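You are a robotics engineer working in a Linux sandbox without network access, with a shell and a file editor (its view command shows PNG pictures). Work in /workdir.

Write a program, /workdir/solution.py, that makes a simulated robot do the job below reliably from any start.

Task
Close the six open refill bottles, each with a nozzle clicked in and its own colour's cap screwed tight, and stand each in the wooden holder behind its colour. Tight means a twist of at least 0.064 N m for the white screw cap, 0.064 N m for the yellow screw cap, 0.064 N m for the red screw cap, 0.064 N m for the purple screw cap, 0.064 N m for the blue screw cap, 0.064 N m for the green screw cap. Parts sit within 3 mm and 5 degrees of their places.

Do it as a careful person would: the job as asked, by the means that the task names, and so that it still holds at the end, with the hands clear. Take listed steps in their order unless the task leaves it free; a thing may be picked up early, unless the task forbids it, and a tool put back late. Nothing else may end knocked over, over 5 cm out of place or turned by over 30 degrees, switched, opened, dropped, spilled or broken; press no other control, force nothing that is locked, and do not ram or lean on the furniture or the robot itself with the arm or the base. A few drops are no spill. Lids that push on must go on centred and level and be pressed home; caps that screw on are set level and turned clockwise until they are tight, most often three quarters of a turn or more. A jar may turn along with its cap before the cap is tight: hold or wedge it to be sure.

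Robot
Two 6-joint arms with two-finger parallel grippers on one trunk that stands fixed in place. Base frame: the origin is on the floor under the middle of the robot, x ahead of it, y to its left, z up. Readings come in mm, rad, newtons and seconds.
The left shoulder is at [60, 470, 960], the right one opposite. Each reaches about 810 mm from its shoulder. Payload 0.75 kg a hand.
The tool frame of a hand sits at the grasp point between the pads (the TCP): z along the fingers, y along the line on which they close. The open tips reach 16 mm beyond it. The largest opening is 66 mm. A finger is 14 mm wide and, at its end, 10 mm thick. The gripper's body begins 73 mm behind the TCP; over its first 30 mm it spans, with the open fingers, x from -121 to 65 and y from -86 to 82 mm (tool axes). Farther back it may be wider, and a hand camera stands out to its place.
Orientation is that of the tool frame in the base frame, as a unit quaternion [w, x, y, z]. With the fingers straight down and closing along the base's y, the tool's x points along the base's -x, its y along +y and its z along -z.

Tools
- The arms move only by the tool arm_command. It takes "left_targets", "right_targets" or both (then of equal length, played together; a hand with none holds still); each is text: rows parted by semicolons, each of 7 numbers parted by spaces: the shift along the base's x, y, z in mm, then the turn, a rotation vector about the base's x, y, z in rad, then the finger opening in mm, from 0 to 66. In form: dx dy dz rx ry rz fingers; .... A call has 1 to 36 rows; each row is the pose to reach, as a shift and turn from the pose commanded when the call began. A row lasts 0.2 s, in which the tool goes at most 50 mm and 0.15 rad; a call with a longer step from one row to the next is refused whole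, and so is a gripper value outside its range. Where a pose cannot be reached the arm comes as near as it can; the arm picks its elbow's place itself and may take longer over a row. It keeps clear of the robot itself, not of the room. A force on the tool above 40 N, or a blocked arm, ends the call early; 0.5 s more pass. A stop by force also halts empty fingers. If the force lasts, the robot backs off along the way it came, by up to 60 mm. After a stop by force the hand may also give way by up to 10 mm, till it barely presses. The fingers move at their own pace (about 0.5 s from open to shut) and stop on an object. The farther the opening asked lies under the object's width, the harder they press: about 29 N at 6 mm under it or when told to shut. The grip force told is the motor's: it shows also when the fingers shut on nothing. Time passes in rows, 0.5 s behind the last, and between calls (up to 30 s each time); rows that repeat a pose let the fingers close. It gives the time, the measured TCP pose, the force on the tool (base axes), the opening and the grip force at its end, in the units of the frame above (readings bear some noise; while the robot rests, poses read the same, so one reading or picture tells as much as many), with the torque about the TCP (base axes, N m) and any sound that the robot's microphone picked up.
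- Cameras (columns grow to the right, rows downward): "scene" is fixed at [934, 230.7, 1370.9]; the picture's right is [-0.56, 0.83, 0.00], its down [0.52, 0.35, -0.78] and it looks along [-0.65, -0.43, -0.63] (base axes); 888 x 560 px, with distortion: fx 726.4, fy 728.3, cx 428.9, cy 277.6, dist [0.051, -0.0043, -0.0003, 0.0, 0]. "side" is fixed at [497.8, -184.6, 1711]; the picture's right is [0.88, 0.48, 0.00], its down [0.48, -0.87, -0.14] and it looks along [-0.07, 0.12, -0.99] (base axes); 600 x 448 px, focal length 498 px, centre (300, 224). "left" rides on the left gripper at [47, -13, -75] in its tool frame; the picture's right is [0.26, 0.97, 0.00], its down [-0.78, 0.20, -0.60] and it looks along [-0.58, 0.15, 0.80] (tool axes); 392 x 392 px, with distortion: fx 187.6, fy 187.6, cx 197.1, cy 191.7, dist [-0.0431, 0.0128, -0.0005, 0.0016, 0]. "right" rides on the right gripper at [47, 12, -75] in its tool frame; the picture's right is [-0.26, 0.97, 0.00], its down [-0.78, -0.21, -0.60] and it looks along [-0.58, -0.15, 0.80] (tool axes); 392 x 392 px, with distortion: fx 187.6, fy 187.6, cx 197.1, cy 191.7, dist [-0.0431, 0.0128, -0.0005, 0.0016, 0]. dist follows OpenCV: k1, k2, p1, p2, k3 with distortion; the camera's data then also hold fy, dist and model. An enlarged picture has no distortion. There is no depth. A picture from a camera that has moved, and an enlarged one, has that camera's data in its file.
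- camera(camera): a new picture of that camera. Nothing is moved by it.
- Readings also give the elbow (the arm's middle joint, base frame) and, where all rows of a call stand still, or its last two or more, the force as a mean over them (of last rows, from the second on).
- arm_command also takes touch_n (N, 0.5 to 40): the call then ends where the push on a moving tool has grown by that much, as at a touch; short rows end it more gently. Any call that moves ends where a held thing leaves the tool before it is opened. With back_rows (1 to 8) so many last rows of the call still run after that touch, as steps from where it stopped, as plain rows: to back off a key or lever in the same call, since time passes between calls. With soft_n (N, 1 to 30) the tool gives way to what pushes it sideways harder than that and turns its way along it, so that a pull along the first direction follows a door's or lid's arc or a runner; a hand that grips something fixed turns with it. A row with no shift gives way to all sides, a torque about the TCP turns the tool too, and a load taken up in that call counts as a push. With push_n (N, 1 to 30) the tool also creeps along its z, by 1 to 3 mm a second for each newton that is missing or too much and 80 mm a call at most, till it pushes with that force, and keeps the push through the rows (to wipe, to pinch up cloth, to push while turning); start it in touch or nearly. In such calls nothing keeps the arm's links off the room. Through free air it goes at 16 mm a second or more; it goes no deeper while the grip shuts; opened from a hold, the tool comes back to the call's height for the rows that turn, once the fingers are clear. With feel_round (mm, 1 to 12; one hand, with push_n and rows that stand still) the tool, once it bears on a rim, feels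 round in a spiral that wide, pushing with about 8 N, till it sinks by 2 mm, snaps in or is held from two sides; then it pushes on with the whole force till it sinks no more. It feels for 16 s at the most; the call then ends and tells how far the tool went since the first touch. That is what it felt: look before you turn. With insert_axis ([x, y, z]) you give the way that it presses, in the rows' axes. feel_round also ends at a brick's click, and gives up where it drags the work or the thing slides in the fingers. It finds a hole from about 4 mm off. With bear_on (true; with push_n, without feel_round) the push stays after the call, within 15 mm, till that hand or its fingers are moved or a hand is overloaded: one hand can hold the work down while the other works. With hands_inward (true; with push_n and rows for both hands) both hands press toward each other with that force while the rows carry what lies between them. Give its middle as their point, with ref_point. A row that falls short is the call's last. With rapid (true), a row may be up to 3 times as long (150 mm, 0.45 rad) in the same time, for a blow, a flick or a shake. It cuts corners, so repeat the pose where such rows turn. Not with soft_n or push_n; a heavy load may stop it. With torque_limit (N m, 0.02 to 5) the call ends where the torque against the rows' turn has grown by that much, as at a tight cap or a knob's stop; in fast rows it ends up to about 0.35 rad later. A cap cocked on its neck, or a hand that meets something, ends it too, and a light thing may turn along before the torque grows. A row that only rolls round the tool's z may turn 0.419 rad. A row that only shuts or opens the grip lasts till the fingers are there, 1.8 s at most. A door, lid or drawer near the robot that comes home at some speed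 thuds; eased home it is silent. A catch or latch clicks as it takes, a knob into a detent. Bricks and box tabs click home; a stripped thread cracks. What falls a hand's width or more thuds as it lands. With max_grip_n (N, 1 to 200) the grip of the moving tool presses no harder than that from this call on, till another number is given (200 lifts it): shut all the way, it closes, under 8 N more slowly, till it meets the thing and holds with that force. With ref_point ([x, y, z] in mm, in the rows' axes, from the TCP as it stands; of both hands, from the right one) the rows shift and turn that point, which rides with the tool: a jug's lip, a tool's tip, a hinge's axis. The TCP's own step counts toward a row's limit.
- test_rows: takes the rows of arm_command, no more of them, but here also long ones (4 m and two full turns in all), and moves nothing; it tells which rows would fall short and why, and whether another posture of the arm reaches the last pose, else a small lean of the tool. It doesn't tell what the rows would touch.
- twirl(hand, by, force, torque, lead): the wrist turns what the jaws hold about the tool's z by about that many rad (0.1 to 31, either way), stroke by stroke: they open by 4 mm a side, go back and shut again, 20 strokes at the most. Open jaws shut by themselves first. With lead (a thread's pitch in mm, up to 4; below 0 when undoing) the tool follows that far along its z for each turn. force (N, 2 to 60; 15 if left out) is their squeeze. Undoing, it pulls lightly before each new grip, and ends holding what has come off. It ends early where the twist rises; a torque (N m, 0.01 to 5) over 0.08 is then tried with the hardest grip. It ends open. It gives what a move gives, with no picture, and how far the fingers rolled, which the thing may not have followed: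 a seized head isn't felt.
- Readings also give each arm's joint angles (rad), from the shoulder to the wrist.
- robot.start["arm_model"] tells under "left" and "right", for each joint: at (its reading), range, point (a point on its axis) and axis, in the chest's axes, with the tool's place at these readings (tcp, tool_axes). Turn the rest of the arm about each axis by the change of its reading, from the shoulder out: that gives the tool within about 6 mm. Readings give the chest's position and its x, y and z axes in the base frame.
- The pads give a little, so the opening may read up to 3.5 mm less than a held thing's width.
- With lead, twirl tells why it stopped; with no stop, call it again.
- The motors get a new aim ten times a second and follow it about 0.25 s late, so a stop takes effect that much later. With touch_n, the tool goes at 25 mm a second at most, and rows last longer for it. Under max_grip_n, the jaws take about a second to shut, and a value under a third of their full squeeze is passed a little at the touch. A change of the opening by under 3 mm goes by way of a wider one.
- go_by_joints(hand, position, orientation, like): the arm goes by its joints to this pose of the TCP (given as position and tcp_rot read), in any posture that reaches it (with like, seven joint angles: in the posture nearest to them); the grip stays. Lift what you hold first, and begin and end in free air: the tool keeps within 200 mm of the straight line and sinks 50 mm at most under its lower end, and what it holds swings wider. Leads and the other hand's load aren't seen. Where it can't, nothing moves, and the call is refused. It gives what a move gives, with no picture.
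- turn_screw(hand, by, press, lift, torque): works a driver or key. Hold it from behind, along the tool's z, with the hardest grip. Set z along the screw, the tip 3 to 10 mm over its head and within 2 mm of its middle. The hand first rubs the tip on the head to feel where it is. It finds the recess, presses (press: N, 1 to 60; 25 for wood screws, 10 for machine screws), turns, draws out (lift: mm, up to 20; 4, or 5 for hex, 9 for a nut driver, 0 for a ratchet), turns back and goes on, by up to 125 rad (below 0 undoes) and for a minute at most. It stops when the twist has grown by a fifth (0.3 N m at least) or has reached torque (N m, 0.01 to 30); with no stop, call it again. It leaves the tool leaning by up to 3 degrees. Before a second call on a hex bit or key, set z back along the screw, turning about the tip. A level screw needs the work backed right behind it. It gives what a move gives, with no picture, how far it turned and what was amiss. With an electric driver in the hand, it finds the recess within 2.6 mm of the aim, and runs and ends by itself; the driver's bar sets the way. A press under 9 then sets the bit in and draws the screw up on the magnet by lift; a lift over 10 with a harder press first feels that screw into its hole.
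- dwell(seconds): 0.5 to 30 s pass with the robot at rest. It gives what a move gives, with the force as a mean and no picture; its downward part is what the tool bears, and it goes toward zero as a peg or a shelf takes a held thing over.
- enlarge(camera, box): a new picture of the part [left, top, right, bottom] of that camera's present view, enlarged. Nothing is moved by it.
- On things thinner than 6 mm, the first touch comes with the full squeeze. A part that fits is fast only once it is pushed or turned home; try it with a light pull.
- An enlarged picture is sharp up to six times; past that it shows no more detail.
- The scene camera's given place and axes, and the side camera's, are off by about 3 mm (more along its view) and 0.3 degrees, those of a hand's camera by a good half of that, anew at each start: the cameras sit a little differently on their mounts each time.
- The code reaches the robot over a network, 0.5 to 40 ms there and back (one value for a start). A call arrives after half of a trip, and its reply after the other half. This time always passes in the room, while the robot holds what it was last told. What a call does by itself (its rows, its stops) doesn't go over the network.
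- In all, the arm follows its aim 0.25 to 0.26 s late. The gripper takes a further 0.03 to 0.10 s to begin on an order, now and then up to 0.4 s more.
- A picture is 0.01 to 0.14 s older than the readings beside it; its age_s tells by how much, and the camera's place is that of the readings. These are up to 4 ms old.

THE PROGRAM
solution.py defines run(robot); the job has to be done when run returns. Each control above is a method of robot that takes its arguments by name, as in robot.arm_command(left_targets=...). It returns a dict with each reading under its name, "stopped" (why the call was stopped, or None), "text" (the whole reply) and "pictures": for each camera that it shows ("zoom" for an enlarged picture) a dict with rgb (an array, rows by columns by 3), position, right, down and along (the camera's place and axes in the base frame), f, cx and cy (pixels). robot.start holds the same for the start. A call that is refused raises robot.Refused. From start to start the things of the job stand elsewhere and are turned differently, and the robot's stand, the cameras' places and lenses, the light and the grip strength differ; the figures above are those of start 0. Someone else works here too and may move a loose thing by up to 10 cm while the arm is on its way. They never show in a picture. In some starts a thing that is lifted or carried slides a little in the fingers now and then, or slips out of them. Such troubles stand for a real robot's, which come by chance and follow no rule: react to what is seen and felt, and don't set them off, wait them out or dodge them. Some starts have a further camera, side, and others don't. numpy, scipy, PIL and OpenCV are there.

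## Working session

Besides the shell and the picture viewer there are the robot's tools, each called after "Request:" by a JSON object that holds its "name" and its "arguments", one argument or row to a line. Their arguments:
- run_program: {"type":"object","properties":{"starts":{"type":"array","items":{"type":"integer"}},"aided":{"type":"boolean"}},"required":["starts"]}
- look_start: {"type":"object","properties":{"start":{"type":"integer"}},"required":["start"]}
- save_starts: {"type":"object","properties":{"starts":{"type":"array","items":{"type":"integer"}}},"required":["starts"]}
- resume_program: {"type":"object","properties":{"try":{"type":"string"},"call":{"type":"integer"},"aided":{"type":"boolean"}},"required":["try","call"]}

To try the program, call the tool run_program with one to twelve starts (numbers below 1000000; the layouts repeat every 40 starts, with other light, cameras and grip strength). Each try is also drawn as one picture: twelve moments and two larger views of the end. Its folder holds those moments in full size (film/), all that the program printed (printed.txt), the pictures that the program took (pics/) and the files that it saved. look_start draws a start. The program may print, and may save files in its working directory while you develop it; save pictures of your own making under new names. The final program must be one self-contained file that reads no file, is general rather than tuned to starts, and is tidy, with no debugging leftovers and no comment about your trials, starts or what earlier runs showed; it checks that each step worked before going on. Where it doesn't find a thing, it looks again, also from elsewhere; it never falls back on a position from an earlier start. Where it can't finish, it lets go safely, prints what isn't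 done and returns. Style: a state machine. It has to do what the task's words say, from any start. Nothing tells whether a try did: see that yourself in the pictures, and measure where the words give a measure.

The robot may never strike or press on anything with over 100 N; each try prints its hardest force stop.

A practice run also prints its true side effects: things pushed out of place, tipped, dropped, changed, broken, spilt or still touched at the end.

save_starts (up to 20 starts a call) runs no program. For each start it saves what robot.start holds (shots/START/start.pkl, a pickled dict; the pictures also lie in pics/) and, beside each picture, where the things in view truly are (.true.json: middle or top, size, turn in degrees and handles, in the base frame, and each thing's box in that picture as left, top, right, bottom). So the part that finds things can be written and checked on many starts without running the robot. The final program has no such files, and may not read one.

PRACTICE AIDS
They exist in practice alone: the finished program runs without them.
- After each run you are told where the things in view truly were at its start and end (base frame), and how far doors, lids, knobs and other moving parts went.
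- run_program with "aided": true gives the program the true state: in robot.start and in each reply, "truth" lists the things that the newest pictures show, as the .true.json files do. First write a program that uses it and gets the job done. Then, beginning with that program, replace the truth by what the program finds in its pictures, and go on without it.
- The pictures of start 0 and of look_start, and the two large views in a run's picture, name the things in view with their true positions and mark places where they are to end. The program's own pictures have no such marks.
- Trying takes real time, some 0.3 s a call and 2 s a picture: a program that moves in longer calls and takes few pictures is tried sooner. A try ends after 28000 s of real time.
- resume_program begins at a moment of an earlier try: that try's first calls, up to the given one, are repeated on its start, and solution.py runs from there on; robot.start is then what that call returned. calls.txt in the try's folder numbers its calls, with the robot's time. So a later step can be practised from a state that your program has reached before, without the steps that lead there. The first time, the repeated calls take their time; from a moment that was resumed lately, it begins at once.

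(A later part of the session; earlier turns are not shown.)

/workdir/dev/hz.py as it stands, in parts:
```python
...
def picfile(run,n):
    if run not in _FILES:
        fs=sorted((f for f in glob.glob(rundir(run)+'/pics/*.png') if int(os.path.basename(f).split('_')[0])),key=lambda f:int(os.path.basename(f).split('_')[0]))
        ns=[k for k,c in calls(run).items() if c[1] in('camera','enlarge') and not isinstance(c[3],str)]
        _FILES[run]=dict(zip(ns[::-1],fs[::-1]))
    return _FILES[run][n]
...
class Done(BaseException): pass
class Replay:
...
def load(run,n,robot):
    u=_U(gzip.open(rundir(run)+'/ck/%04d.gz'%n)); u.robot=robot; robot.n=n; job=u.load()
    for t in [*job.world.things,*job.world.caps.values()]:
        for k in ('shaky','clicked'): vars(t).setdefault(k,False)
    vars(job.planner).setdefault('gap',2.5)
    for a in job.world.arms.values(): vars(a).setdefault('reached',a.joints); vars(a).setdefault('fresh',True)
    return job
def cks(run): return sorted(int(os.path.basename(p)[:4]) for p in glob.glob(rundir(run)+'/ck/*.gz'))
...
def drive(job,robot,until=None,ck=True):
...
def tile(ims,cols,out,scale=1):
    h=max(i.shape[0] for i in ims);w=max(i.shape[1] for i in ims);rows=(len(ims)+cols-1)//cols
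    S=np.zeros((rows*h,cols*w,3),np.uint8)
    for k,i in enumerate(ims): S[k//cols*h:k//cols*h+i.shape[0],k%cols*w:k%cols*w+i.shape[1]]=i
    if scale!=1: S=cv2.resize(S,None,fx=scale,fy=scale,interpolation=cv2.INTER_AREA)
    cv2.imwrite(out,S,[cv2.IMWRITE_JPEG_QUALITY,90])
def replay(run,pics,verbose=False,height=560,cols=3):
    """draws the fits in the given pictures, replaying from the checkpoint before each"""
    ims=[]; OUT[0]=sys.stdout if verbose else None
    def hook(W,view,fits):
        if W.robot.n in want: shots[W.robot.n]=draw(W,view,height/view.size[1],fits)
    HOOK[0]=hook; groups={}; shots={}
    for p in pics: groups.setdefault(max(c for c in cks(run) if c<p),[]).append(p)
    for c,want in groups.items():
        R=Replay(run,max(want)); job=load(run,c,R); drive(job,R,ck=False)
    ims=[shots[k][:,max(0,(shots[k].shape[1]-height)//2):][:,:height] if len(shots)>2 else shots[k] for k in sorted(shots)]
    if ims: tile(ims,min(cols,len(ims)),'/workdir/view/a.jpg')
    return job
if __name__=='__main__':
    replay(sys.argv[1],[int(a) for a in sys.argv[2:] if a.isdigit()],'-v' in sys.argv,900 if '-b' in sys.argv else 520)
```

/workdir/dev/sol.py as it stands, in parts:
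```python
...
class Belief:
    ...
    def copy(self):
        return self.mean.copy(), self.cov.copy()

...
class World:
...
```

Request:
{"name": "run_program", "arguments": {
  "starts": [94,95,99,100,102,103],
  "aided": true
}}

```text
start 94: the program ran to its end; ended at 2286 s after 775 calls; force stops 0; side effects: none; picture: runs/038_start94/film.png
truly, at the start (base frame, mm): wooden bottle holder middle [486.0, -88.0, 762.0], turned -91.0 degrees; white refill bottle middle [414.0, -195.0, 785.0], turned -84.0 degrees; yellow refill bottle middle [399.0, 32.0, 785.0], turned -75.0 degrees; red refill bottle middle [405.0, -352.0, 785.0], turned -91.0 degrees; purple refill bottle middle [405.0, -53.0, 785.0], turned -75.0 degrees; blue refill bottle middle [399.0, -287.0, 785.0], turned 127.0 degrees; green refill bottle middle [403.0, -134.0, 785.0], turned 124.0 degrees; dropper nozzle middle [453.0, -281.0, 770.0], turned -88.0 degrees; white screw cap middle [353.0, -43.0, 770.0], turned -67.0 degrees; dropper nozzle middle [454.0, -315.0, 770.0], turned -88.0 degrees; yellow screw cap middle [361.0, -230.0, 770.0], turned -84.0 degrees; dropper nozzle middle [455.0, -349.0, 770.0], turned -88.0 degrees; red screw cap middle [343.0, 18.0, 770.0], turned -64.0 degrees; dropper nozzle middle [487.0, -280.0, 770.0], turned -88.0 degrees; purple screw cap middle [333.0, -334.0, 770.0], turned -70.0 degrees; dropper nozzle middle [488.0, -314.0, 770.0], turned -88.0 degrees
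truly, at the end (base frame, mm): wooden bottle holder middle [486.0, -88.0, 762.0], turned -91.0 degrees; white refill bottle middle [321.0, -180.0, 785.0], turned -83.0 degrees; yellow refill bottle middle [475.0, 103.0, 785.0], turned -110.0 degrees; red refill bottle middle [405.0, -352.0, 785.0], turned -91.0 degrees; purple refill bottle middle [405.0, -53.0, 785.0], turned -75.0 degrees; blue refill bottle middle [432.0, 146.0, 785.0], turned -28.0 degrees; green refill bottle middle [403.0, -134.0, 785.0], turned 124.0 degrees; dropper nozzle middle [449.0, -283.0, 770.0], turned -73.0 degrees; white screw cap middle [353.0, -43.0, 770.0], turned -67.0 degrees; dropper nozzle middle [452.0, -317.0, 770.0], turned -87.0 degrees; yellow screw cap middle [361.0, -230.0, 770.0], turned -84.0 degrees; dropper nozzle middle [454.0, -351.0, 770.0], turned -86.0 degrees; red screw cap middle [465.0, -110.0, 794.0], turned -63.0 degrees; dropper nozzle middle [470.0, -292.0, 769.0], turned -44.0 degrees; purple screw cap middle [491.0, -155.0, 776.0], turned -60.0 degrees; dropper nozzle middle [485.0, -315.0, 770.0], turned -87.0 degrees
256 The green cap was not found.
714 The red cap was not found.

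start 95: the program ran to its end; ended at 3381 s after 1104 calls; force stops 0; side effects: rb blue cap on the floor; picture: runs/038_start95/film.png
truly, at the start (base frame, mm): wooden bottle holder middle [571.0, -14.0, 762.0], turned -93.0 degrees; white refill bottle middle [475.0, -116.0, 785.0], turned 133.0 degrees; yellow refill bottle middle [484.0, 64.0, 785.0], turned 155.0 degrees; red refill bottle middle [483.0, -253.0, 785.0], turned -84.0 degrees; purple refill bottle middle [504.0, 10.0, 785.0], turned -85.0 degrees; blue refill bottle middle [467.0, -205.0, 785.0], turned -94.0 degrees; green refill bottle middle [482.0, -52.0, 785.0], turned -78.0 degrees; dropper nozzle middle [550.0, -219.0, 770.0], turned -91.0 degrees; white screw cap middle [445.0, 8.0, 770.0], turned -135.0 degrees; dropper nozzle middle [549.0, -253.0, 770.0], turned -91.0 degrees; yellow screw cap middle [414.0, -214.0, 770.0], turned -47.0 degrees; dropper nozzle middle [548.0, -287.0, 770.0], turned -91.0 degrees; red screw cap middle [505.0, 144.0, 770.0], turned -105.0 degrees; dropper nozzle middle [584.0, -220.0, 770.0], turned -91.0 degrees; purple screw cap middle [431.0, -294.0, 770.0], turned -74.0 degrees; dropper nozzle middle [583.0, -254.0, 770.0], turned -91.0 degrees
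truly, at the end (base frame, mm): wooden bottle holder middle [571.0, -14.0, 762.0], turned -93.0 degrees; white refill bottle middle [474.0, -134.0, 785.0], turned 133.0 degrees; yellow refill bottle middle [484.0, 64.0, 785.0], turned 155.0 degrees; red refill bottle middle [407.0, -157.0, 785.0], turned 97.0 degrees; purple refill bottle middle [474.0, 103.0, 785.0], turned -73.0 degrees; blue refill bottle middle [467.0, -205.0, 785.0], turned -94.0 degrees; green refill bottle middle [482.0, -52.0, 785.0], turned -78.0 degrees; dropper nozzle middle [549.0, -219.0, 770.0], turned -92.0 degrees; white screw cap middle [445.0, 8.0, 770.0], turned -135.0 degrees; dropper nozzle middle [547.0, -253.0, 770.0], turned -92.0 degrees; yellow screw cap middle [573.0, -82.0, 776.0], turned 61.0 degrees; dropper nozzle middle [547.0, -287.0, 770.0], turned -92.0 degrees; red screw cap middle [505.0, 144.0, 770.0], turned -105.0 degrees; dropper nozzle middle [583.0, -220.0, 770.0], turned -92.0 degrees; purple screw cap middle [431.0, -324.0, 770.0], turned -56.0 degrees; dropper nozzle middle [484.0, 298.0, 756.0], turned -4.0 degrees
300 The green cap was not found.
615 The yellow cap was not found.
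665 Trouble: the nozzle does not show where it should be.
695 Trouble: there is no bench under the nozzle.
696 Trouble: there is no room to set the nozzle down.
696 Trouble: there is no room to set the nozzle down.
696 Trouble: there is no room to set the nozzle down.
696 Trouble: there is no room to set the nozzle down.
696 Trouble: there is no room to set the nozzle down.
696 Trouble: there is no room to set the nozzle down.
696 Trouble: there is no room to set the nozzle down.
696 Trouble: there is no room to set the nozzle down.
696 Trouble: there is no room to set the nozzle down.
696 Not done: the red bottle has no nozzle clicked in.
696 Not done: the yellow bottle has no nozzle clicked in.
696 Not done: the green bottle has no nozzle clicked in.
696 Not done: the blue bottle has no nozzle clicked in.
696 Not done: the purple bottle has no nozzle clicked in.
696 Not done: the white bottle has no nozzle clicked in.
705 Trouble: the nozzle slipped out of the fingers.
706 Not done: the red bottle has no nozzle clicked in.
706 Not done: the yellow bottle has no nozzle clicked in.
706 Not done: the green bottle has no nozzle clicked in.
706 Not done: the blue bottle has no nozzle clicked in.
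706 Not done: the purple bottle has no nozzle clicked in.
706 Not done: the white bottle has no nozzle clicked in.
1038 The blue cap was not found.

start 99: the program ran to its end; ended at 2894 s after 998 calls; force stops 0; side effects: none; picture: runs/038_start99/film.png
truly, at the start (base frame, mm): wooden bottle holder middle [530.0, 62.0, 762.0], turned -91.0 degrees; white refill bottle middle [449.0, -39.0, 785.0], turned -91.0 degrees; yellow refill bottle middle [452.0, 205.0, 785.0], turned -118.0 degrees; red refill bottle middle [442.0, -178.0, 785.0], turned -135.0 degrees; purple refill bottle middle [453.0, 143.0, 785.0], turned -45.0 degrees; blue refill bottle middle [445.0, -105.0, 785.0], turned -103.0 degrees; green refill bottle middle [443.0, 15.0, 785.0], turned -41.0 degrees; dropper nozzle middle [503.0, -131.0, 770.0], turned -91.0 degrees; white screw cap middle [395.0, 112.0, 770.0], turned -94.0 degrees; dropper nozzle middle [503.0, -165.0, 770.0], turned -91.0 degrees; yellow screw cap middle [388.0, -114.0, 770.0], turned -74.0 degrees; dropper nozzle middle [502.0, -199.0, 770.0], turned -91.0 degrees; red screw cap middle [397.0, 171.0, 770.0], turned -74.0 degrees; dropper nozzle middle [537.0, -132.0, 770.0], turned -91.0 degrees; purple screw cap middle [375.0, -175.0, 770.0], turned -92.0 degrees; dropper nozzle middle [537.0, -166.0, 770.0], turned -91.0 degrees
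truly, at the end (base frame, mm): wooden bottle holder middle [530.0, 62.0, 762.0], turned -91.0 degrees; white refill bottle middle [411.0, 45.0, 785.0], turned -19.0 degrees; yellow refill bottle middle [501.0, 305.0, 785.0], turned 158.0 degrees; red refill bottle middle [411.0, -198.0, 785.0], turned -88.0 degrees; purple refill bottle middle [453.0, 143.0, 785.0], turned -45.0 degrees; blue refill bottle middle [445.0, -105.0, 785.0], turned -103.0 degrees; green refill bottle middle [443.0, 15.0, 785.0], turned -41.0 degrees; dropper nozzle middle [504.0, -132.0, 770.0], turned -90.0 degrees; white screw cap middle [395.0, 112.0, 770.0], turned -94.0 degrees; dropper nozzle middle [503.0, -165.0, 770.0], turned -91.0 degrees; yellow screw cap middle [388.0, -114.0, 770.0], turned -74.0 degrees; dropper nozzle middle [501.0, -201.0, 768.0], turned 161.0 degrees; red screw cap middle [397.0, 171.0, 770.0], turned -74.0 degrees; dropper nozzle middle [538.0, -132.0, 770.0], turned -91.0 degrees; purple screw cap middle [412.0, -64.0, 770.0], turned -115.0 degrees; dropper nozzle middle [537.0, -166.0, 770.0], turned -91.0 degrees
377 The green cap was not found.
634 The nozzle was not found.
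944 The blue cap was not found.

start 100: the program ran to its end; ended at 3713 s after 1201 calls; force stops 0; side effects: none; picture: runs/038_start100/film.png
truly, at the start (base frame, mm): wooden bottle holder middle [541.0, -77.0, 762.0], turned -88.0 degrees; white refill bottle middle [444.0, -173.0, 785.0], turned -101.0 degrees; yellow refill bottle middle [454.0, 16.0, 785.0], turned -106.0 degrees; red refill bottle middle [429.0, -309.0, 785.0], turned -95.0 degrees; purple refill bottle middle [437.0, -49.0, 785.0], turned -85.0 degrees; blue refill bottle middle [439.0, -227.0, 785.0], turned -100.0 degrees; green refill bottle middle [434.0, -107.0, 785.0], turned -62.0 degrees; dropper nozzle middle [492.0, -295.0, 770.0], turned -93.0 degrees; white screw cap middle [391.0, -36.0, 770.0], turned -76.0 degrees; dropper nozzle middle [491.0, -329.0, 770.0], turned -93.0 degrees; yellow screw cap middle [385.0, -261.0, 770.0], turned -76.0 degrees; dropper nozzle middle [489.0, -363.0, 770.0], turned -93.0 degrees; red screw cap middle [375.0, 85.0, 770.0], turned 145.0 degrees; dropper nozzle middle [526.0, -297.0, 770.0], turned -93.0 degrees; purple screw cap middle [350.0, -327.0, 770.0], turned -94.0 degrees; dropper nozzle middle [525.0, -331.0, 770.0], turned -93.0 degrees
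truly, at the end (base frame, mm): wooden bottle holder middle [541.0, -77.0, 762.0], turned -88.0 degrees; white refill bottle middle [444.0, -173.0, 785.0], turned -101.0 degrees; yellow refill bottle middle [454.0, 16.0, 785.0], turned -106.0 degrees; red refill bottle middle [384.0, -151.0, 785.0], turned -82.0 degrees; purple refill bottle middle [408.0, -307.0, 785.0], turned 12.0 degrees; blue refill bottle middle [431.0, -242.0, 785.0], turned 6.0 degrees; green refill bottle middle [434.0, -107.0, 785.0], turned -62.0 degrees; dropper nozzle middle [492.0, -296.0, 770.0], turned -94.0 degrees; white screw cap middle [525.0, -189.0, 794.0], turned 20.0 degrees; dropper nozzle middle [490.0, -330.0, 770.0], turned -94.0 degrees; yellow screw cap middle [523.0, -97.0, 794.0], turned 89.0 degrees; dropper nozzle middle [488.0, -363.0, 770.0], turned -93.0 degrees; red screw cap middle [375.0, 85.0, 770.0], turned 145.0 degrees; dropper nozzle middle [526.0, -298.0, 770.0], turned -94.0 degrees; purple screw cap middle [350.0, -327.0, 770.0], turned -94.0 degrees; dropper nozzle middle [524.0, -332.0, 770.0], turned -94.0 degrees
364 The white cap was not found.
657 The green cap was not found.
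777 Trouble: the nozzle does not show where it should be.
1148 The yellow cap was not found.

start 102: the program ran to its end; ended at 3062 s after 1021 calls; force stops 0; side effects: none; picture: runs/038_start102/film.png
truly, at the start (base frame, mm): wooden bottle holder middle [542.0, -76.0, 762.0], turned -90.0 degrees; white refill bottle middle [471.0, -188.0, 785.0], turned 37.0 degrees; yellow refill bottle middle [456.0, 13.0, 785.0], turned -67.0 degrees; red refill bottle middle [435.0, -331.0, 785.0], turned -139.0 degrees; purple refill bottle middle [456.0, -62.0, 785.0], turned -95.0 degrees; blue refill bottle middle [433.0, -257.0, 785.0], turned -96.0 degrees; green refill bottle middle [442.0, -133.0, 785.0], turned 65.0 degrees; dropper nozzle middle [499.0, -277.0, 770.0], turned -82.0 degrees; white screw cap middle [401.0, -61.0, 770.0], turned -98.0 degrees; dropper nozzle middle [504.0, -311.0, 770.0], turned -82.0 degrees; yellow screw cap middle [369.0, -226.0, 770.0], turned 75.0 degrees; dropper nozzle middle [508.0, -345.0, 770.0], turned -82.0 degrees; red screw cap middle [354.0, -42.0, 770.0], turned -82.0 degrees; dropper nozzle middle [533.0, -273.0, 770.0], turned -82.0 degrees; purple screw cap middle [357.0, -324.0, 770.0], turned -78.0 degrees; dropper nozzle middle [537.0, -306.0, 770.0], turned -82.0 degrees
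truly, at the end (base frame, mm): wooden bottle holder middle [542.0, -76.0, 762.0], turned -90.0 degrees; white refill bottle middle [374.0, -94.0, 785.0], turned 132.0 degrees; yellow refill bottle middle [506.0, 122.0, 785.0], turned -79.0 degrees; red refill bottle middle [435.0, -331.0, 785.0], turned -139.0 degrees; purple refill bottle middle [456.0, -62.0, 785.0], turned -95.0 degrees; blue refill bottle middle [433.0, -257.0, 785.0], turned -96.0 degrees; green refill bottle middle [372.0, -6.0, 785.0], turned 66.0 degrees; dropper nozzle middle [499.0, -278.0, 770.0], turned -82.0 degrees; white screw cap middle [401.0, -61.0, 770.0], turned -98.0 degrees; dropper nozzle middle [503.0, -311.0, 770.0], turned -82.0 degrees; yellow screw cap middle [369.0, -226.0, 770.0], turned 75.0 degrees; dropper nozzle middle [508.0, -346.0, 770.0], turned -80.0 degrees; red screw cap middle [522.0, -190.0, 794.0], turned -58.0 degrees; dropper nozzle middle [533.0, -273.0, 770.0], turned -82.0 degrees; purple screw cap middle [549.0, -144.0, 776.0], turned -54.0 degrees; dropper nozzle middle [517.0, -322.0, 769.0], turned 120.0 degrees
222 Trouble: the red cap does not show where it should be.
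231 Trouble: the red cap is no longer where it was.
240 Trouble: the red cap is no longer where it was.
602 The purple cap was not found.
958 The blue cap was not found.

start 103: the program ran to its end; ended at 2947 s after 1030 calls; force stops 0; side effects: none; picture: runs/038_start103/film.png
truly, at the start (base frame, mm): wooden bottle holder middle [487.0, -96.0, 762.0], turned -90.0 degrees; white refill bottle middle [392.0, -160.0, 785.0], turned -88.0 degrees; yellow refill bottle middle [455.0, 86.0, 785.0], turned -101.0 degrees; red refill bottle middle [390.0, -352.0, 785.0], turned -97.0 degrees; purple refill bottle middle [410.0, 16.0, 785.0], turned -90.0 degrees; blue refill bottle middle [400.0, -237.0, 785.0], turned -118.0 degrees; green refill bottle middle [422.0, -57.0, 785.0], turned -84.0 degrees; dropper nozzle middle [446.0, -293.0, 770.0], turned -93.0 degrees; white screw cap middle [332.0, -52.0, 770.0], turned 96.0 degrees; dropper nozzle middle [444.0, -326.0, 770.0], turned -93.0 degrees; yellow screw cap middle [344.0, -234.0, 770.0], turned 127.0 degrees; dropper nozzle middle [442.0, -360.0, 770.0], turned -93.0 degrees; red screw cap middle [347.0, 92.0, 770.0], turned -59.0 degrees; dropper nozzle middle [479.0, -294.0, 770.0], turned -93.0 degrees; purple screw cap middle [305.0, -346.0, 770.0], turned -89.0 degrees; dropper nozzle middle [478.0, -328.0, 770.0], turned -93.0 degrees
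truly, at the end (base frame, mm): wooden bottle holder middle [487.0, -96.0, 762.0], turned -90.0 degrees; white refill bottle middle [392.0, -160.0, 785.0], turned -88.0 degrees; yellow refill bottle middle [344.0, 151.0, 785.0], turned -109.0 degrees; red refill bottle middle [383.0, -20.0, 785.0], turned 52.0 degrees; purple refill bottle middle [406.0, 16.0, 785.0], turned -102.0 degrees; blue refill bottle middle [400.0, -237.0, 785.0], turned -118.0 degrees; green refill bottle middle [422.0, -57.0, 785.0], turned -84.0 degrees; dropper nozzle middle [445.0, -293.0, 770.0], turned -92.0 degrees; white screw cap middle [492.0, -162.0, 776.0], turned 84.0 degrees; dropper nozzle middle [443.0, -327.0, 770.0], turned -92.0 degrees; yellow screw cap middle [344.0, -234.0, 770.0], turned 127.0 degrees; dropper nozzle middle [442.0, -361.0, 770.0], turned -92.0 degrees; red screw cap middle [347.0, 92.0, 770.0], turned -59.0 degrees; dropper nozzle middle [507.0, -295.0, 756.0], turned -123.0 degrees; purple screw cap middle [305.0, -346.0, 770.0], turned -89.0 degrees; dropper nozzle middle [477.0, -328.0, 770.0], turned -92.0 degrees
259 The green cap was not found.
630 The white cap was not found.
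973 The blue cap was not found.
```

```bash
cd /workdir; for s in 94 95 99 100 102 103; do echo == $s; grep -E "^(DROP|FOUND|RESULT|BLOCKED|SETUP|cannot)" runs/038_start$s/trace.txt | cut -c1-170; done
```

```text
== 94
DROP green cap -20 32 [ 464.76 -196.92  780.  ]
FOUND green cap False [ 448.34 -211.04  789.43] lean 93 in holder frame [ -16.29 -127.89   38.44] 
RESULT green cap False [ 448.34 -211.04  789.43] lean 93 
DROP blue bottle -62 100 [ 423.29 -197.39  848.52]
FOUND blue bottle True [ 425.84 -287.95  763.6 ] lean 90 in holder frame [ -57.42 -168.36   13.5 ] bB:[-0.8 -3.0 0.5]t90/90
RESULT blue bottle True [432.61 148.23 750.03] lean 0 bB:[-0.6 -2.2 -0.0]t0/0
DROP purple cap 6 32 [ 492.28 -152.66  781.7 ]
FOUND purple cap True [ 492.12 -149.55  771.11] lean 115 in holder frame [ 16.14 -48.72  12.45] pC:[-11.3 -20.5 13.5]t0/115
BLOCKED there is no way to carry the purple cap to its place
BLOCKED there is no way to carry the purple cap to its place
BLOCKED there is no way to carry the purple cap to its place
RESULT purple cap True [ 492.12 -149.55  771.11] lean 115 pC:[-11.3 -20.5 13.5]t0/115
DROP nozzle None 100 [ 486.2  -278.2   852.15]
FOUND nozzle True [ 482.41 -279.9   771.16] lean 98 in holder frame [ -13.16 -204.62   18.98] N:[-0.9 -2.2 0.0]t98/98
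BLOCKED there is no way to carry the nozzle to its place
BLOCKED there is no way to carry the nozzle to its place
BLOCKED there is no way to carry the nozzle to its place
RESULT nozzle True [ 482.41 -279.9   771.16] lean 98 N:[-0.9 -2.2 0.0]t98/98
cannot place the yellow bottle cannot be set down there the way it is held
DROP yellow bottle -36 30 [397.36  34.91 865.18]
FOUND yellow bottle True [397.7   35.73 750.02] lean 0 in holder frame [-90.95 119.92  35.02] yB:[-0.7 -2.7 -0.0]t0/0
RESULT yellow bottle True [475.71 104.97 750.02] lean 0 yB:[-0.7 -2.0 -0.0]t0/0
DROP red cap -20 100 [ 465.89 -107.74  849.85]
FOUND red cap False [ 460.33 -103.03  789.43] lean 93 in holder frame [-11.17 -30.99  38.39] rC:[-10.3 6.4 5.6]t0/93
RESULT red cap False [ 460.33 -103.03  789.43] lean 93 rC:[-10.3 6.4 5.6]t0/93
DROP white bottle -70 100 [ 414.28 -198.39  848.44]
FOUND white bottle True [ 415.55 -196.56  750.  ] lean 0 in holder frame [ -69.83 -111.97   34.96] wB:[-0.5 -2.4 0.0]t0/0
RESULT white bottle True [ 322.66 -177.59  750.  ] lean 0 wB:[-1.7 -2.4 0.0]t0/0
== 95
DROP green cap -20 32 [ 546.41 -123.81  781.28]
FOUND green cap False [ 675.99 -285.61  763.44] lean 93 in holder frame [  98.32 -266.79   12.49] 
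RESULT green cap False [ 675.99 -285.61  763.44] lean 93 
DROP white bottle -62 100 [ 505.   -121.71  849.99]
FOUND white bottle True [ 505.26 -121.24  749.99] lean 0 in holder frame [ -61.34 -111.45   35.2 ] wB:[-2.3 -0.8 0.0]t0/0
RESULT white bottle True [ 476.14 -133.49  750.01] lean 0 wB:[-2.1 -0.5 -0.0]t0/0
DROP yellow cap 6 32 [575.48 -80.96 784.09]
FOUND yellow cap False [ 622.54 -279.62  775.43] lean 93 in holder frame [  83.82 -270.11   24.67] yC:[-67.9 205.7 1.6]t0/93
RESULT yellow cap False [ 622.54 -279.62  775.43] lean 93 yC:[-67.9 205.7 1.6]t0/93
DROP nozzle None 100 [ 582.66 -254.42  854.24]
FOUND nozzle True [ 584.61 -253.74  754.65] lean 0 in holder frame [  25.64 -239.25   24.26] N:[-1.6 -0.3 0.0]t0/0
RESULT nozzle False [467.76 222.18 906.09] lean 74 
cannot place the red bottle cannot be set down there the way it is held
DROP red bottle -36 30 [ 483.18 -254.44  858.01]
FOUND red bottle True [ 447.88 -154.81  763.5 ] lean 90 in holder frame [-150.93 -154.5    13.65] rB:[-2.1 -0.9 0.6]t90/90
RESULT red bottle True [ 409.09 -156.93  750.06] lean 0 rB:[-2.1 -0.1 -0.1]t0/0
cannot place the blue cap cannot be set down there the way it is held
DROP blue cap -20 100 [432.05 -61.94 863.21]
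FOUND blue cap False [752.93 299.57 775.43] lean 93 in holder frame [142.25 321.5   24.69] 
RESULT blue cap False [752.93 299.57 775.43] lean 93 
DROP purple bottle -70 100 [509.26 101.33 851.06]
FOUND purple bottle True [509.2  101.3  749.94] lean 0 in holder frame [-69.84 110.99  35.2 ] pB:[-2.2 -0.3 0.1]t0/0
RESULT purple bottle True [475.87 103.87 749.96] lean 0 pB:[-1.9 -0.9 0.0]t0/0
== 99
cannot place the purple cap cannot be set down there the way it is held
DROP purple cap -20 32 [ 374.28 -179.7   865.12]
FOUND purple cap True [ 374.   -179.97  749.98] lean 0 in holder frame [-152.26 -242.76   20.18] pC:[1.0 2.0 -0.1]t0/0
RESULT purple cap True [411.27 -65.19 750.01] lean 0 pC:[0.7 1.2 -0.1]t0/0
DROP yellow bottle -62 100 [468.76 173.43 849.  ]
FOUND yellow bottle True [469.05 172.94 750.  ] lean 0 in holder frame [-61.92 110.95  35.07] yB:[0.9 1.1 0.0]t0/0
RESULT yellow bottle True [499.04 303.   750.01] lean 0 yB:[2.0 2.0 -0.0]t0/0
DROP green cap 6 32 [535.39 128.6  780.79]
FOUND green cap False [520.48 -73.44 789.43] lean 93 in holder frame [  -9.19 -114.01   38.48] 
RESULT green cap False [520.48 -73.44 789.43] lean 93 
DROP nozzle None 100 [ 503.66 -202.47  855.42]
FOUND nozzle False [ 430.33 -486.61  781.5 ] lean 0 in holder frame [ -92.75 -548.12   50.84] 
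RESULT nozzle False [ 430.33 -486.61  781.5 ] lean 0 
cannot place the red bottle cannot be set down there the way it is held
DROP red bottle -36 30 [ 444.72 -182.53  865.29]
FOUND red bottle True [ 444.06 -183.59  749.96] lean 0 in holder frame [ -82.24 -244.98   34.94] rB:[0.9 2.6 0.0]t0/0
RESULT red bottle True [ 410.8  -199.66  750.02] lean 0 rB:[0.2 1.7 -0.0]t0/0
DROP blue cap -20 100 [509.57  82.58 851.94]
FOUND blue cap False [717.55 405.36 763.45] lean 93 in holder frame [165.22 342.28  12.18] 
RESULT blue cap False [717.55 405.36 763.45] lean 93 
DROP white bottle -70 100 [457.76 -50.98 852.7 ]
FOUND white bottle True [458.41 -50.36 750.  ] lean 0 in holder frame [ -69.38 -111.97   34.96] wB:[0.6 1.4 0.0]t0/0
RESULT white bottle True [409.81  43.15 750.  ] lean 0 wB:[1.2 1.9 -0.0]t0/0
== 100
DROP white cap -20 32 [ 529.2  -194.46  781.05]
FOUND white cap False [ 436.37 -481.04  763.54] lean 93 in holder frame [-119.1  -417.26   12.47] wC:[87.6 312.1 31.4]t0/93
RESULT white cap False [ 436.37 -481.04  763.54] lean 93 wC:[87.6 312.1 31.4]t0/93
DROP red bottle -62 100 [ 484.49 -195.58  848.6 ]
FOUND red bottle True [ 485.12 -195.46  750.03] lean 0 in holder frame [ -63.23 -112.95   34.95] rB:[-4.1 3.5 -0.0]t0/0
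RESULT red bottle True [ 388.55 -155.09  750.01] lean 0 rB:[-4.6 4.1 -0.0]t0/0
DROP green cap 6 32 [ 554.37 -148.38  782.31]
FOUND green cap False [ 605.23 -293.67  765.88] lean 64 in holder frame [  44.03 -229.26   24.51] 
RESULT green cap False [ 605.23 -293.67  765.88] lean 64 
DROP nozzle None 100 [ 529.72 -369.19  855.41]
FOUND nozzle True [ 443.2  -361.11  758.29] lean 98 in holder frame [-100.51 -265.03    6.03] 
RESULT nozzle True [388.68  15.35 759.34] lean 95 
cannot place the blue bottle cannot be set down there the way it is held
DROP blue bottle -36 30 [ 441.43 -232.09  862.01]
FOUND blue bottle True [ 454.6  -234.93  763.63] lean 90 in holder frame [ -60.8  -159.12   13.68] bB:[-4.0 3.1 0.2]t90/90
RESULT blue bottle True [ 435.41 -245.56  749.93] lean 0 bB:[-4.4 3.6 0.1]t0/0
DROP yellow cap -20 100 [ 526.48 -102.86  849.48]
FOUND yellow cap False [535.07 -88.53 786.35] lean 73 in holder frame [-21.41 -23.99  42.16] yC:[-2.0 7.9 1.7]t0/73
RESULT yellow cap False [535.07 -88.53 786.35] lean 73 yC:[-2.0 7.9 1.7]t0/73
DROP purple bottle -70 100 [ 479.12 -195.02  851.55]
FOUND purple bottle True [ 479.42 -194.66  750.02] lean 0 in holder frame [ -69.22 -112.56   34.87] pB:[-4.4 2.7 -0.0]t0/0
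RESULT purple bottle True [ 412.15 -309.84  749.95] lean 0 pB:[-4.1 2.8 0.0]t0/0
== 102
DROP red cap -20 32 [ 514.7  -187.8   780.93]
FOUND red cap True [643.66 285.58 788.34] lean 88 in holder frame [127.42 360.17  39.11] rC:[-141.7 -475.3 4.9]t0/88
RESULT red cap True [646.31 281.72 779.47] lean 87 rC:[-144.2 -469.4 13.5]t0/87
DROP white bottle -62 100 [ 472.87 -187.81  849.42]
FOUND white bottle True [ 447.   -227.21  763.22] lean 85 in holder frame [ -56.69 -168.18   16.33] wB:[6.8 -2.3 0.6]t84/85
RESULT white bottle True [367.12 -91.37 749.98] lean 0 wB:[6.9 -2.6 0.0]t0/0
DROP purple cap 6 32 [ 541.71 -141.72  780.22]
FOUND purple cap False [ 542.14 -141.73  780.26] lean 0 in holder frame [  6.7  -67.98  50.33] pC:[7.0 -2.3 -24.4]t0/0
RESULT purple cap False [ 542.14 -141.73  780.26] lean 0 pC:[7.0 -2.3 -24.4]t0/0
DROP nozzle None 100 [ 531.69 -302.01  854.79]
FOUND nozzle True [ 522.2  -310.19  771.2 ] lean 98 in holder frame [ -24.97 -245.35   18.96] N:[7.1 -3.0 -0.1]t98/98
BLOCKED there is no way to carry the nozzle to its place
BLOCKED there is no way to carry the nozzle to its place
BLOCKED there is no way to carry the nozzle to its place
RESULT nozzle True [ 522.2  -310.19  771.2 ] lean 98 N:[7.1 -3.0 -0.1]t98/98
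cannot place the green bottle cannot be set down there the way it is held
DROP green bottle -36 30 [ 435.91 -130.36  860.57]
FOUND green bottle True [ 434.2  -130.35  749.99] lean 0 in holder frame [-101.04  -56.8    34.9 ] gB:[6.8 -2.7 0.0]t0/0
RESULT green bottle True [365.61  -2.8  749.95] lean 0 gB:[6.4 -3.2 0.1]t0/0
DROP blue cap -20 100 [515.61 -97.23 850.18]
FOUND blue cap False [ 499.21 -117.68  789.43] lean 93 in holder frame [-44.14 -62.77  38.3 ] 
RESULT blue cap False [ 499.21 -117.68  789.43] lean 93 
DROP yellow bottle -70 100 [466.35  39.03 849.9 ]
FOUND yellow bottle True [468.08  36.9  750.  ] lean 0 in holder frame [-67.62 110.17  34.88] yB:[6.9 -2.9 -0.0]t0/0
RESULT yellow bottle True [498.98 124.69 750.02] lean 0 yB:[7.0 -2.7 -0.0]t0/0
== 103
DROP green cap -20 32 [ 470.76 -210.21  781.54]
FOUND green cap False [ 492.15 -208.61  789.43] lean 93 in holder frame [ -18.79 -111.74   38.53] 
RESULT green cap False [ 492.15 -208.61  789.43] lean 93 
cannot place the yellow bottle cannot be set down there the way it is held
DROP yellow bottle -62 100 [458.73  86.13 856.64]
FOUND yellow bottle True [479.31  72.86 763.58] lean 90 in holder frame [ 21.46 178.54  13.71] yB:[-4.2 1.4 0.4]t90/90
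RESULT yellow bottle True [348.12 149.54 750.03] lean 0 yB:[-4.1 1.5 -0.0]t0/0
DROP white cap 6 32 [ 496.39 -163.17  780.63]
FOUND white cap False [593.73 256.91 763.49] lean 93 in holder frame [ 81.62 348.95  12.41] wC:[-82.2 -414.2 13.7]t0/93
RESULT white cap False [593.73 256.91 763.49] lean 93 wC:[-82.2 -414.2 13.7]t0/93
DROP nozzle None 100 [ 483.71 -294.07  853.35]
FOUND nozzle True [ 511.17 -310.61  758.51] lean 98 in holder frame [  20.77 -198.84    6.36] N:[-4.4 0.5 -0.3]t98/98
BLOCKED there is no way to carry the nozzle to its place
BLOCKED there is no way to carry the nozzle to its place
BLOCKED there is no way to carry the nozzle to its place
RESULT nozzle True [ 511.17 -310.61  758.51] lean 98 N:[-4.4 0.5 -0.3]t98/98
DROP red bottle -36 30 [ 455.67 -117.89  782.65]
FOUND red bottle True [ 425.85 -118.72  763.82] lean 90 in holder frame [-100.38  -22.47   13.93] rB:[-3.8 0.6 0.2]t90/90
RESULT red bottle True [387.23 -20.84 749.96] lean 0 rB:[-4.2 0.8 0.0]t0/0
DROP blue cap -20 100 [ 470.2  -118.16  847.49]
FOUND blue cap False [ 477.24 -314.2   775.43] lean 93 in holder frame [  -5.2  -199.45   24.51] 
RESULT blue cap False [ 477.24 -314.2   775.43] lean 93 
DROP purple bottle -70 100 [421.77  17.08 848.83]
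FOUND purple bottle True [421.04  17.29 750.01] lean 0 in holder frame [-70.58 113.39  35.1 ] pB:[-4.0 0.7 -0.0]t0/0
RESULT purple bottle True [410.27  15.54 750.  ] lean 0 pB:[-4.3 0.5 -0.0]t0/0
```

```bash
cd /workdir; awk '/^DROP/{n++} n==1' runs/038_start100/trace.txt | head -40 | cut -c1-170
```

```text
DROP white cap -20 32 [ 529.2  -194.46  781.05]
   grip 56 30.0 w 29.9 0.0
   grip 57 44.0 w 43.9 0.1
== 58 search ('white', 'test0') t=109 real=0 cpu=41
    pic 60 scene f1856 H65 rB80 yB84~ gB72 bB78 pB80 wB83 yC75 gC81 bC74 pC37~ N78 N74 N75 N78 N75 N77
    pic 60 scene f1856 H65 rB80 yB84~ gB72 bB78 pB80 wB83 yC75 gC79 bC74 pC73~ N78 N74 N75 N77 N77 N77
    pic 60 scene f1856 H68 rB81 yB84~ gB72 bB77 pB79 wB82 yC75 gC80 bC76 pC74~ wC21 N77 N72 N75 N78 N77 N77
    pic 60 scene f1856 H68 rB81 yB84~ gB72 bB77 pB79 wB82 yC75 gC80 bC76 pC74~ wC21 N77 N72 N75 N78 N77 N77
    pic 62 scene f4603 H74~ bB76~ wB79~ wC42 N85~ N87 N82
    pic 66 right f738 H88~ wC12
    pic 66 right f738 H88~ wC12
    pic 70 side f2171 H73 rB91 gB73 bB88 wB68 yC95 gC79 N65 N69 N65 N58 N70 N69
    pic 72 right f467 H61~ rB78~ gB64~ bB87 wB91~ N100~ N70~ N76
    pic 74 scene f1825 H72 rB65~ yB88 gB72 bB78 pB83 wB87 yC79 gC76 bC76 N77 N71 N76 N78 N73 N75
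    pic 74 scene f1825 H74 rB66~ yB87 gB72 bB78 pB82 wB87 yC79 gC76 bC76 wC28 N77 N71 N76 N78 N73 N75
    pic 74 scene f1825 H74 rB66~ yB87 gB72 bB78 pB82 wB87 yC79 gC76 bC76 wC27 N77 N71 N76 N78 N73 N75
    pic 76 scene f4603 H75~ bB74~ wB78~ wC42 N84~ N86 N82
    pic 80 right f738 H87~ wC18
    pic 80 right f738 H87~ wC18
    pic 84 side f2185 H76 yB93~ gB72 bB90 pB79 wB72 yC94~ gC70 bC90 N64~ N68 N62~ N69
    pic 86 scene f1974 H65~ rB83 gB73 bB79 pB66~ wB83 yC75 gC77 pC59 N76 N79 N72 N80 N77 N79
    pic 88 side f2147 H69~ rB89 bB91 wB69 yC86 pC17 N65 N65 N66 N60 N58 N68
    pic 88 side f2147 H69~ rB89 bB91 wB69 yC86 pC88 N65 N65 N66 N60 N58 N68
    pic 90 scene f1680 H75 yB85 gB71 bB55~ pB81 wB88~ bC77 N33~ N73 N27~
    pic 92 side f2134 H69 bB95~ wB75~
    pic 92 side f2134 H70 bB95~ wB75~ wC71~
    pic 94 side f3676 wC32
    pic 94 side f3676 wC31
    pic 102 scene f1825 H72 rB68~ gB71 bB79 pB77 wB89 yC76 gC80 bC71~ N74 N70 N73 N75 N73 N76
    pic 102 scene f1825 H76 rB67~ gB71 bB80 pB79 wB89 yC76 gC81 bC73~ wC26 N75 N70 N72 N75 N71 N76
    pic 102 scene f1825 H76 rB67~ gB71 bB80 pB79 wB89 yC76 gC81 bC73~ wC26 N75 N70 N72 N75 N71 N76
    pic 104 scene f4603 H75~ bB74~ wB78~ wC42 N86~ N86 N81
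    pic 108 right f745 H87~ wC20
    pic 108 right f745 H87~ wC20
    pic 112 side f2098 H61~ rB86 N64 N67 N55 N65 N67 N67
    pic 114 scene f1962 H68~ rB85 yB85 gB72 bB79 pB80 wB85 rC82 yC75 gC78 bC67 pC55 N78~ N77
    pic 116 side f2238 H74~ rB93~ yB85~ gB76 bB90 pB82 wB73 rC94~ yC81 gC77 bC87 pC94~
    pic 118 scene f2109 rB84 gB77 bB79 pB75~ wB80 yC74 gC80 bC75 pC63 N75 N75 N77 N79 N77 N76
    pic 120 side f2198 H54~ rB89 gB70~ bB92 wB73 yC86 gC80 bC84 pC81 N59~ N55 N69
    pic 122 scene f1668 H75 yB90 gB71 bB51~ pB81 wB91~ rC81 bC79 N74 N37~
```

```bash
cd /workdir/dev; grep -E "^(== .* search|END)" ../runs/038_start100/trace.txt | head -12; cat > off.py <<'E'
from hz import *
def view_at(run,n):
    """world state replayed up to just before picture n, and that view"""
    c=max(k for k in cks(run) if k<n); R=Replay(run,n); job=load(run,c,R); got=[]
    f=World.picture
    def pic(s,*a,**k):
        v=f(s,*a,**k)
        if R.n==n: got.append((v,a)); raise Done()
        return v
    World.picture=pic
    try: drive(job,R,ck=False)
    finally: World.picture=f
    return job,got[0][0],got[0][1],R
if __name__=='__main__':
    ims=[]
    for a in sys.argv[1:]:
        run,n=a.split(':'); im=cv2.imread(picfile(run,int(n))); im=cv2.resize(im,None,fx=480/im.shape[0],fy=480/im.shape[0]); w=im.shape[1]; im=im[:,max(0,(w-480)//2):][:,:480].copy(); cv2.putText(im,a,(4,16),0,0.6,(0,0,255),2); ims.append(im)
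    tile(ims,3,'/workdir/view/a.jpg')
E
python3 off.py 038_100:60 038_100:62 038_100:66 038_100:70 038_100:72 038_100:80
```

```text
END 40 real=125 cpu=38
== 58 search ('white', 'test0') t=109 real=0 cpu=41
END 364 real=2370 cpu=752
== 382 search ('red', 'test1') t=1143 real=0 cpu=755
END 391 real=50 cpu=774
END 419 real=65 cpu=786
== 437 search ('green', 'test2') t=1222 real=0 cpu=789
END 657 real=2105 cpu=1439
== 670 search ('white', 'test3') t=2082 real=0 cpu=1441
END 679 real=52 cpu=1456
END 709 real=106 cpu=1492
END 742 real=110 cpu=1532
```

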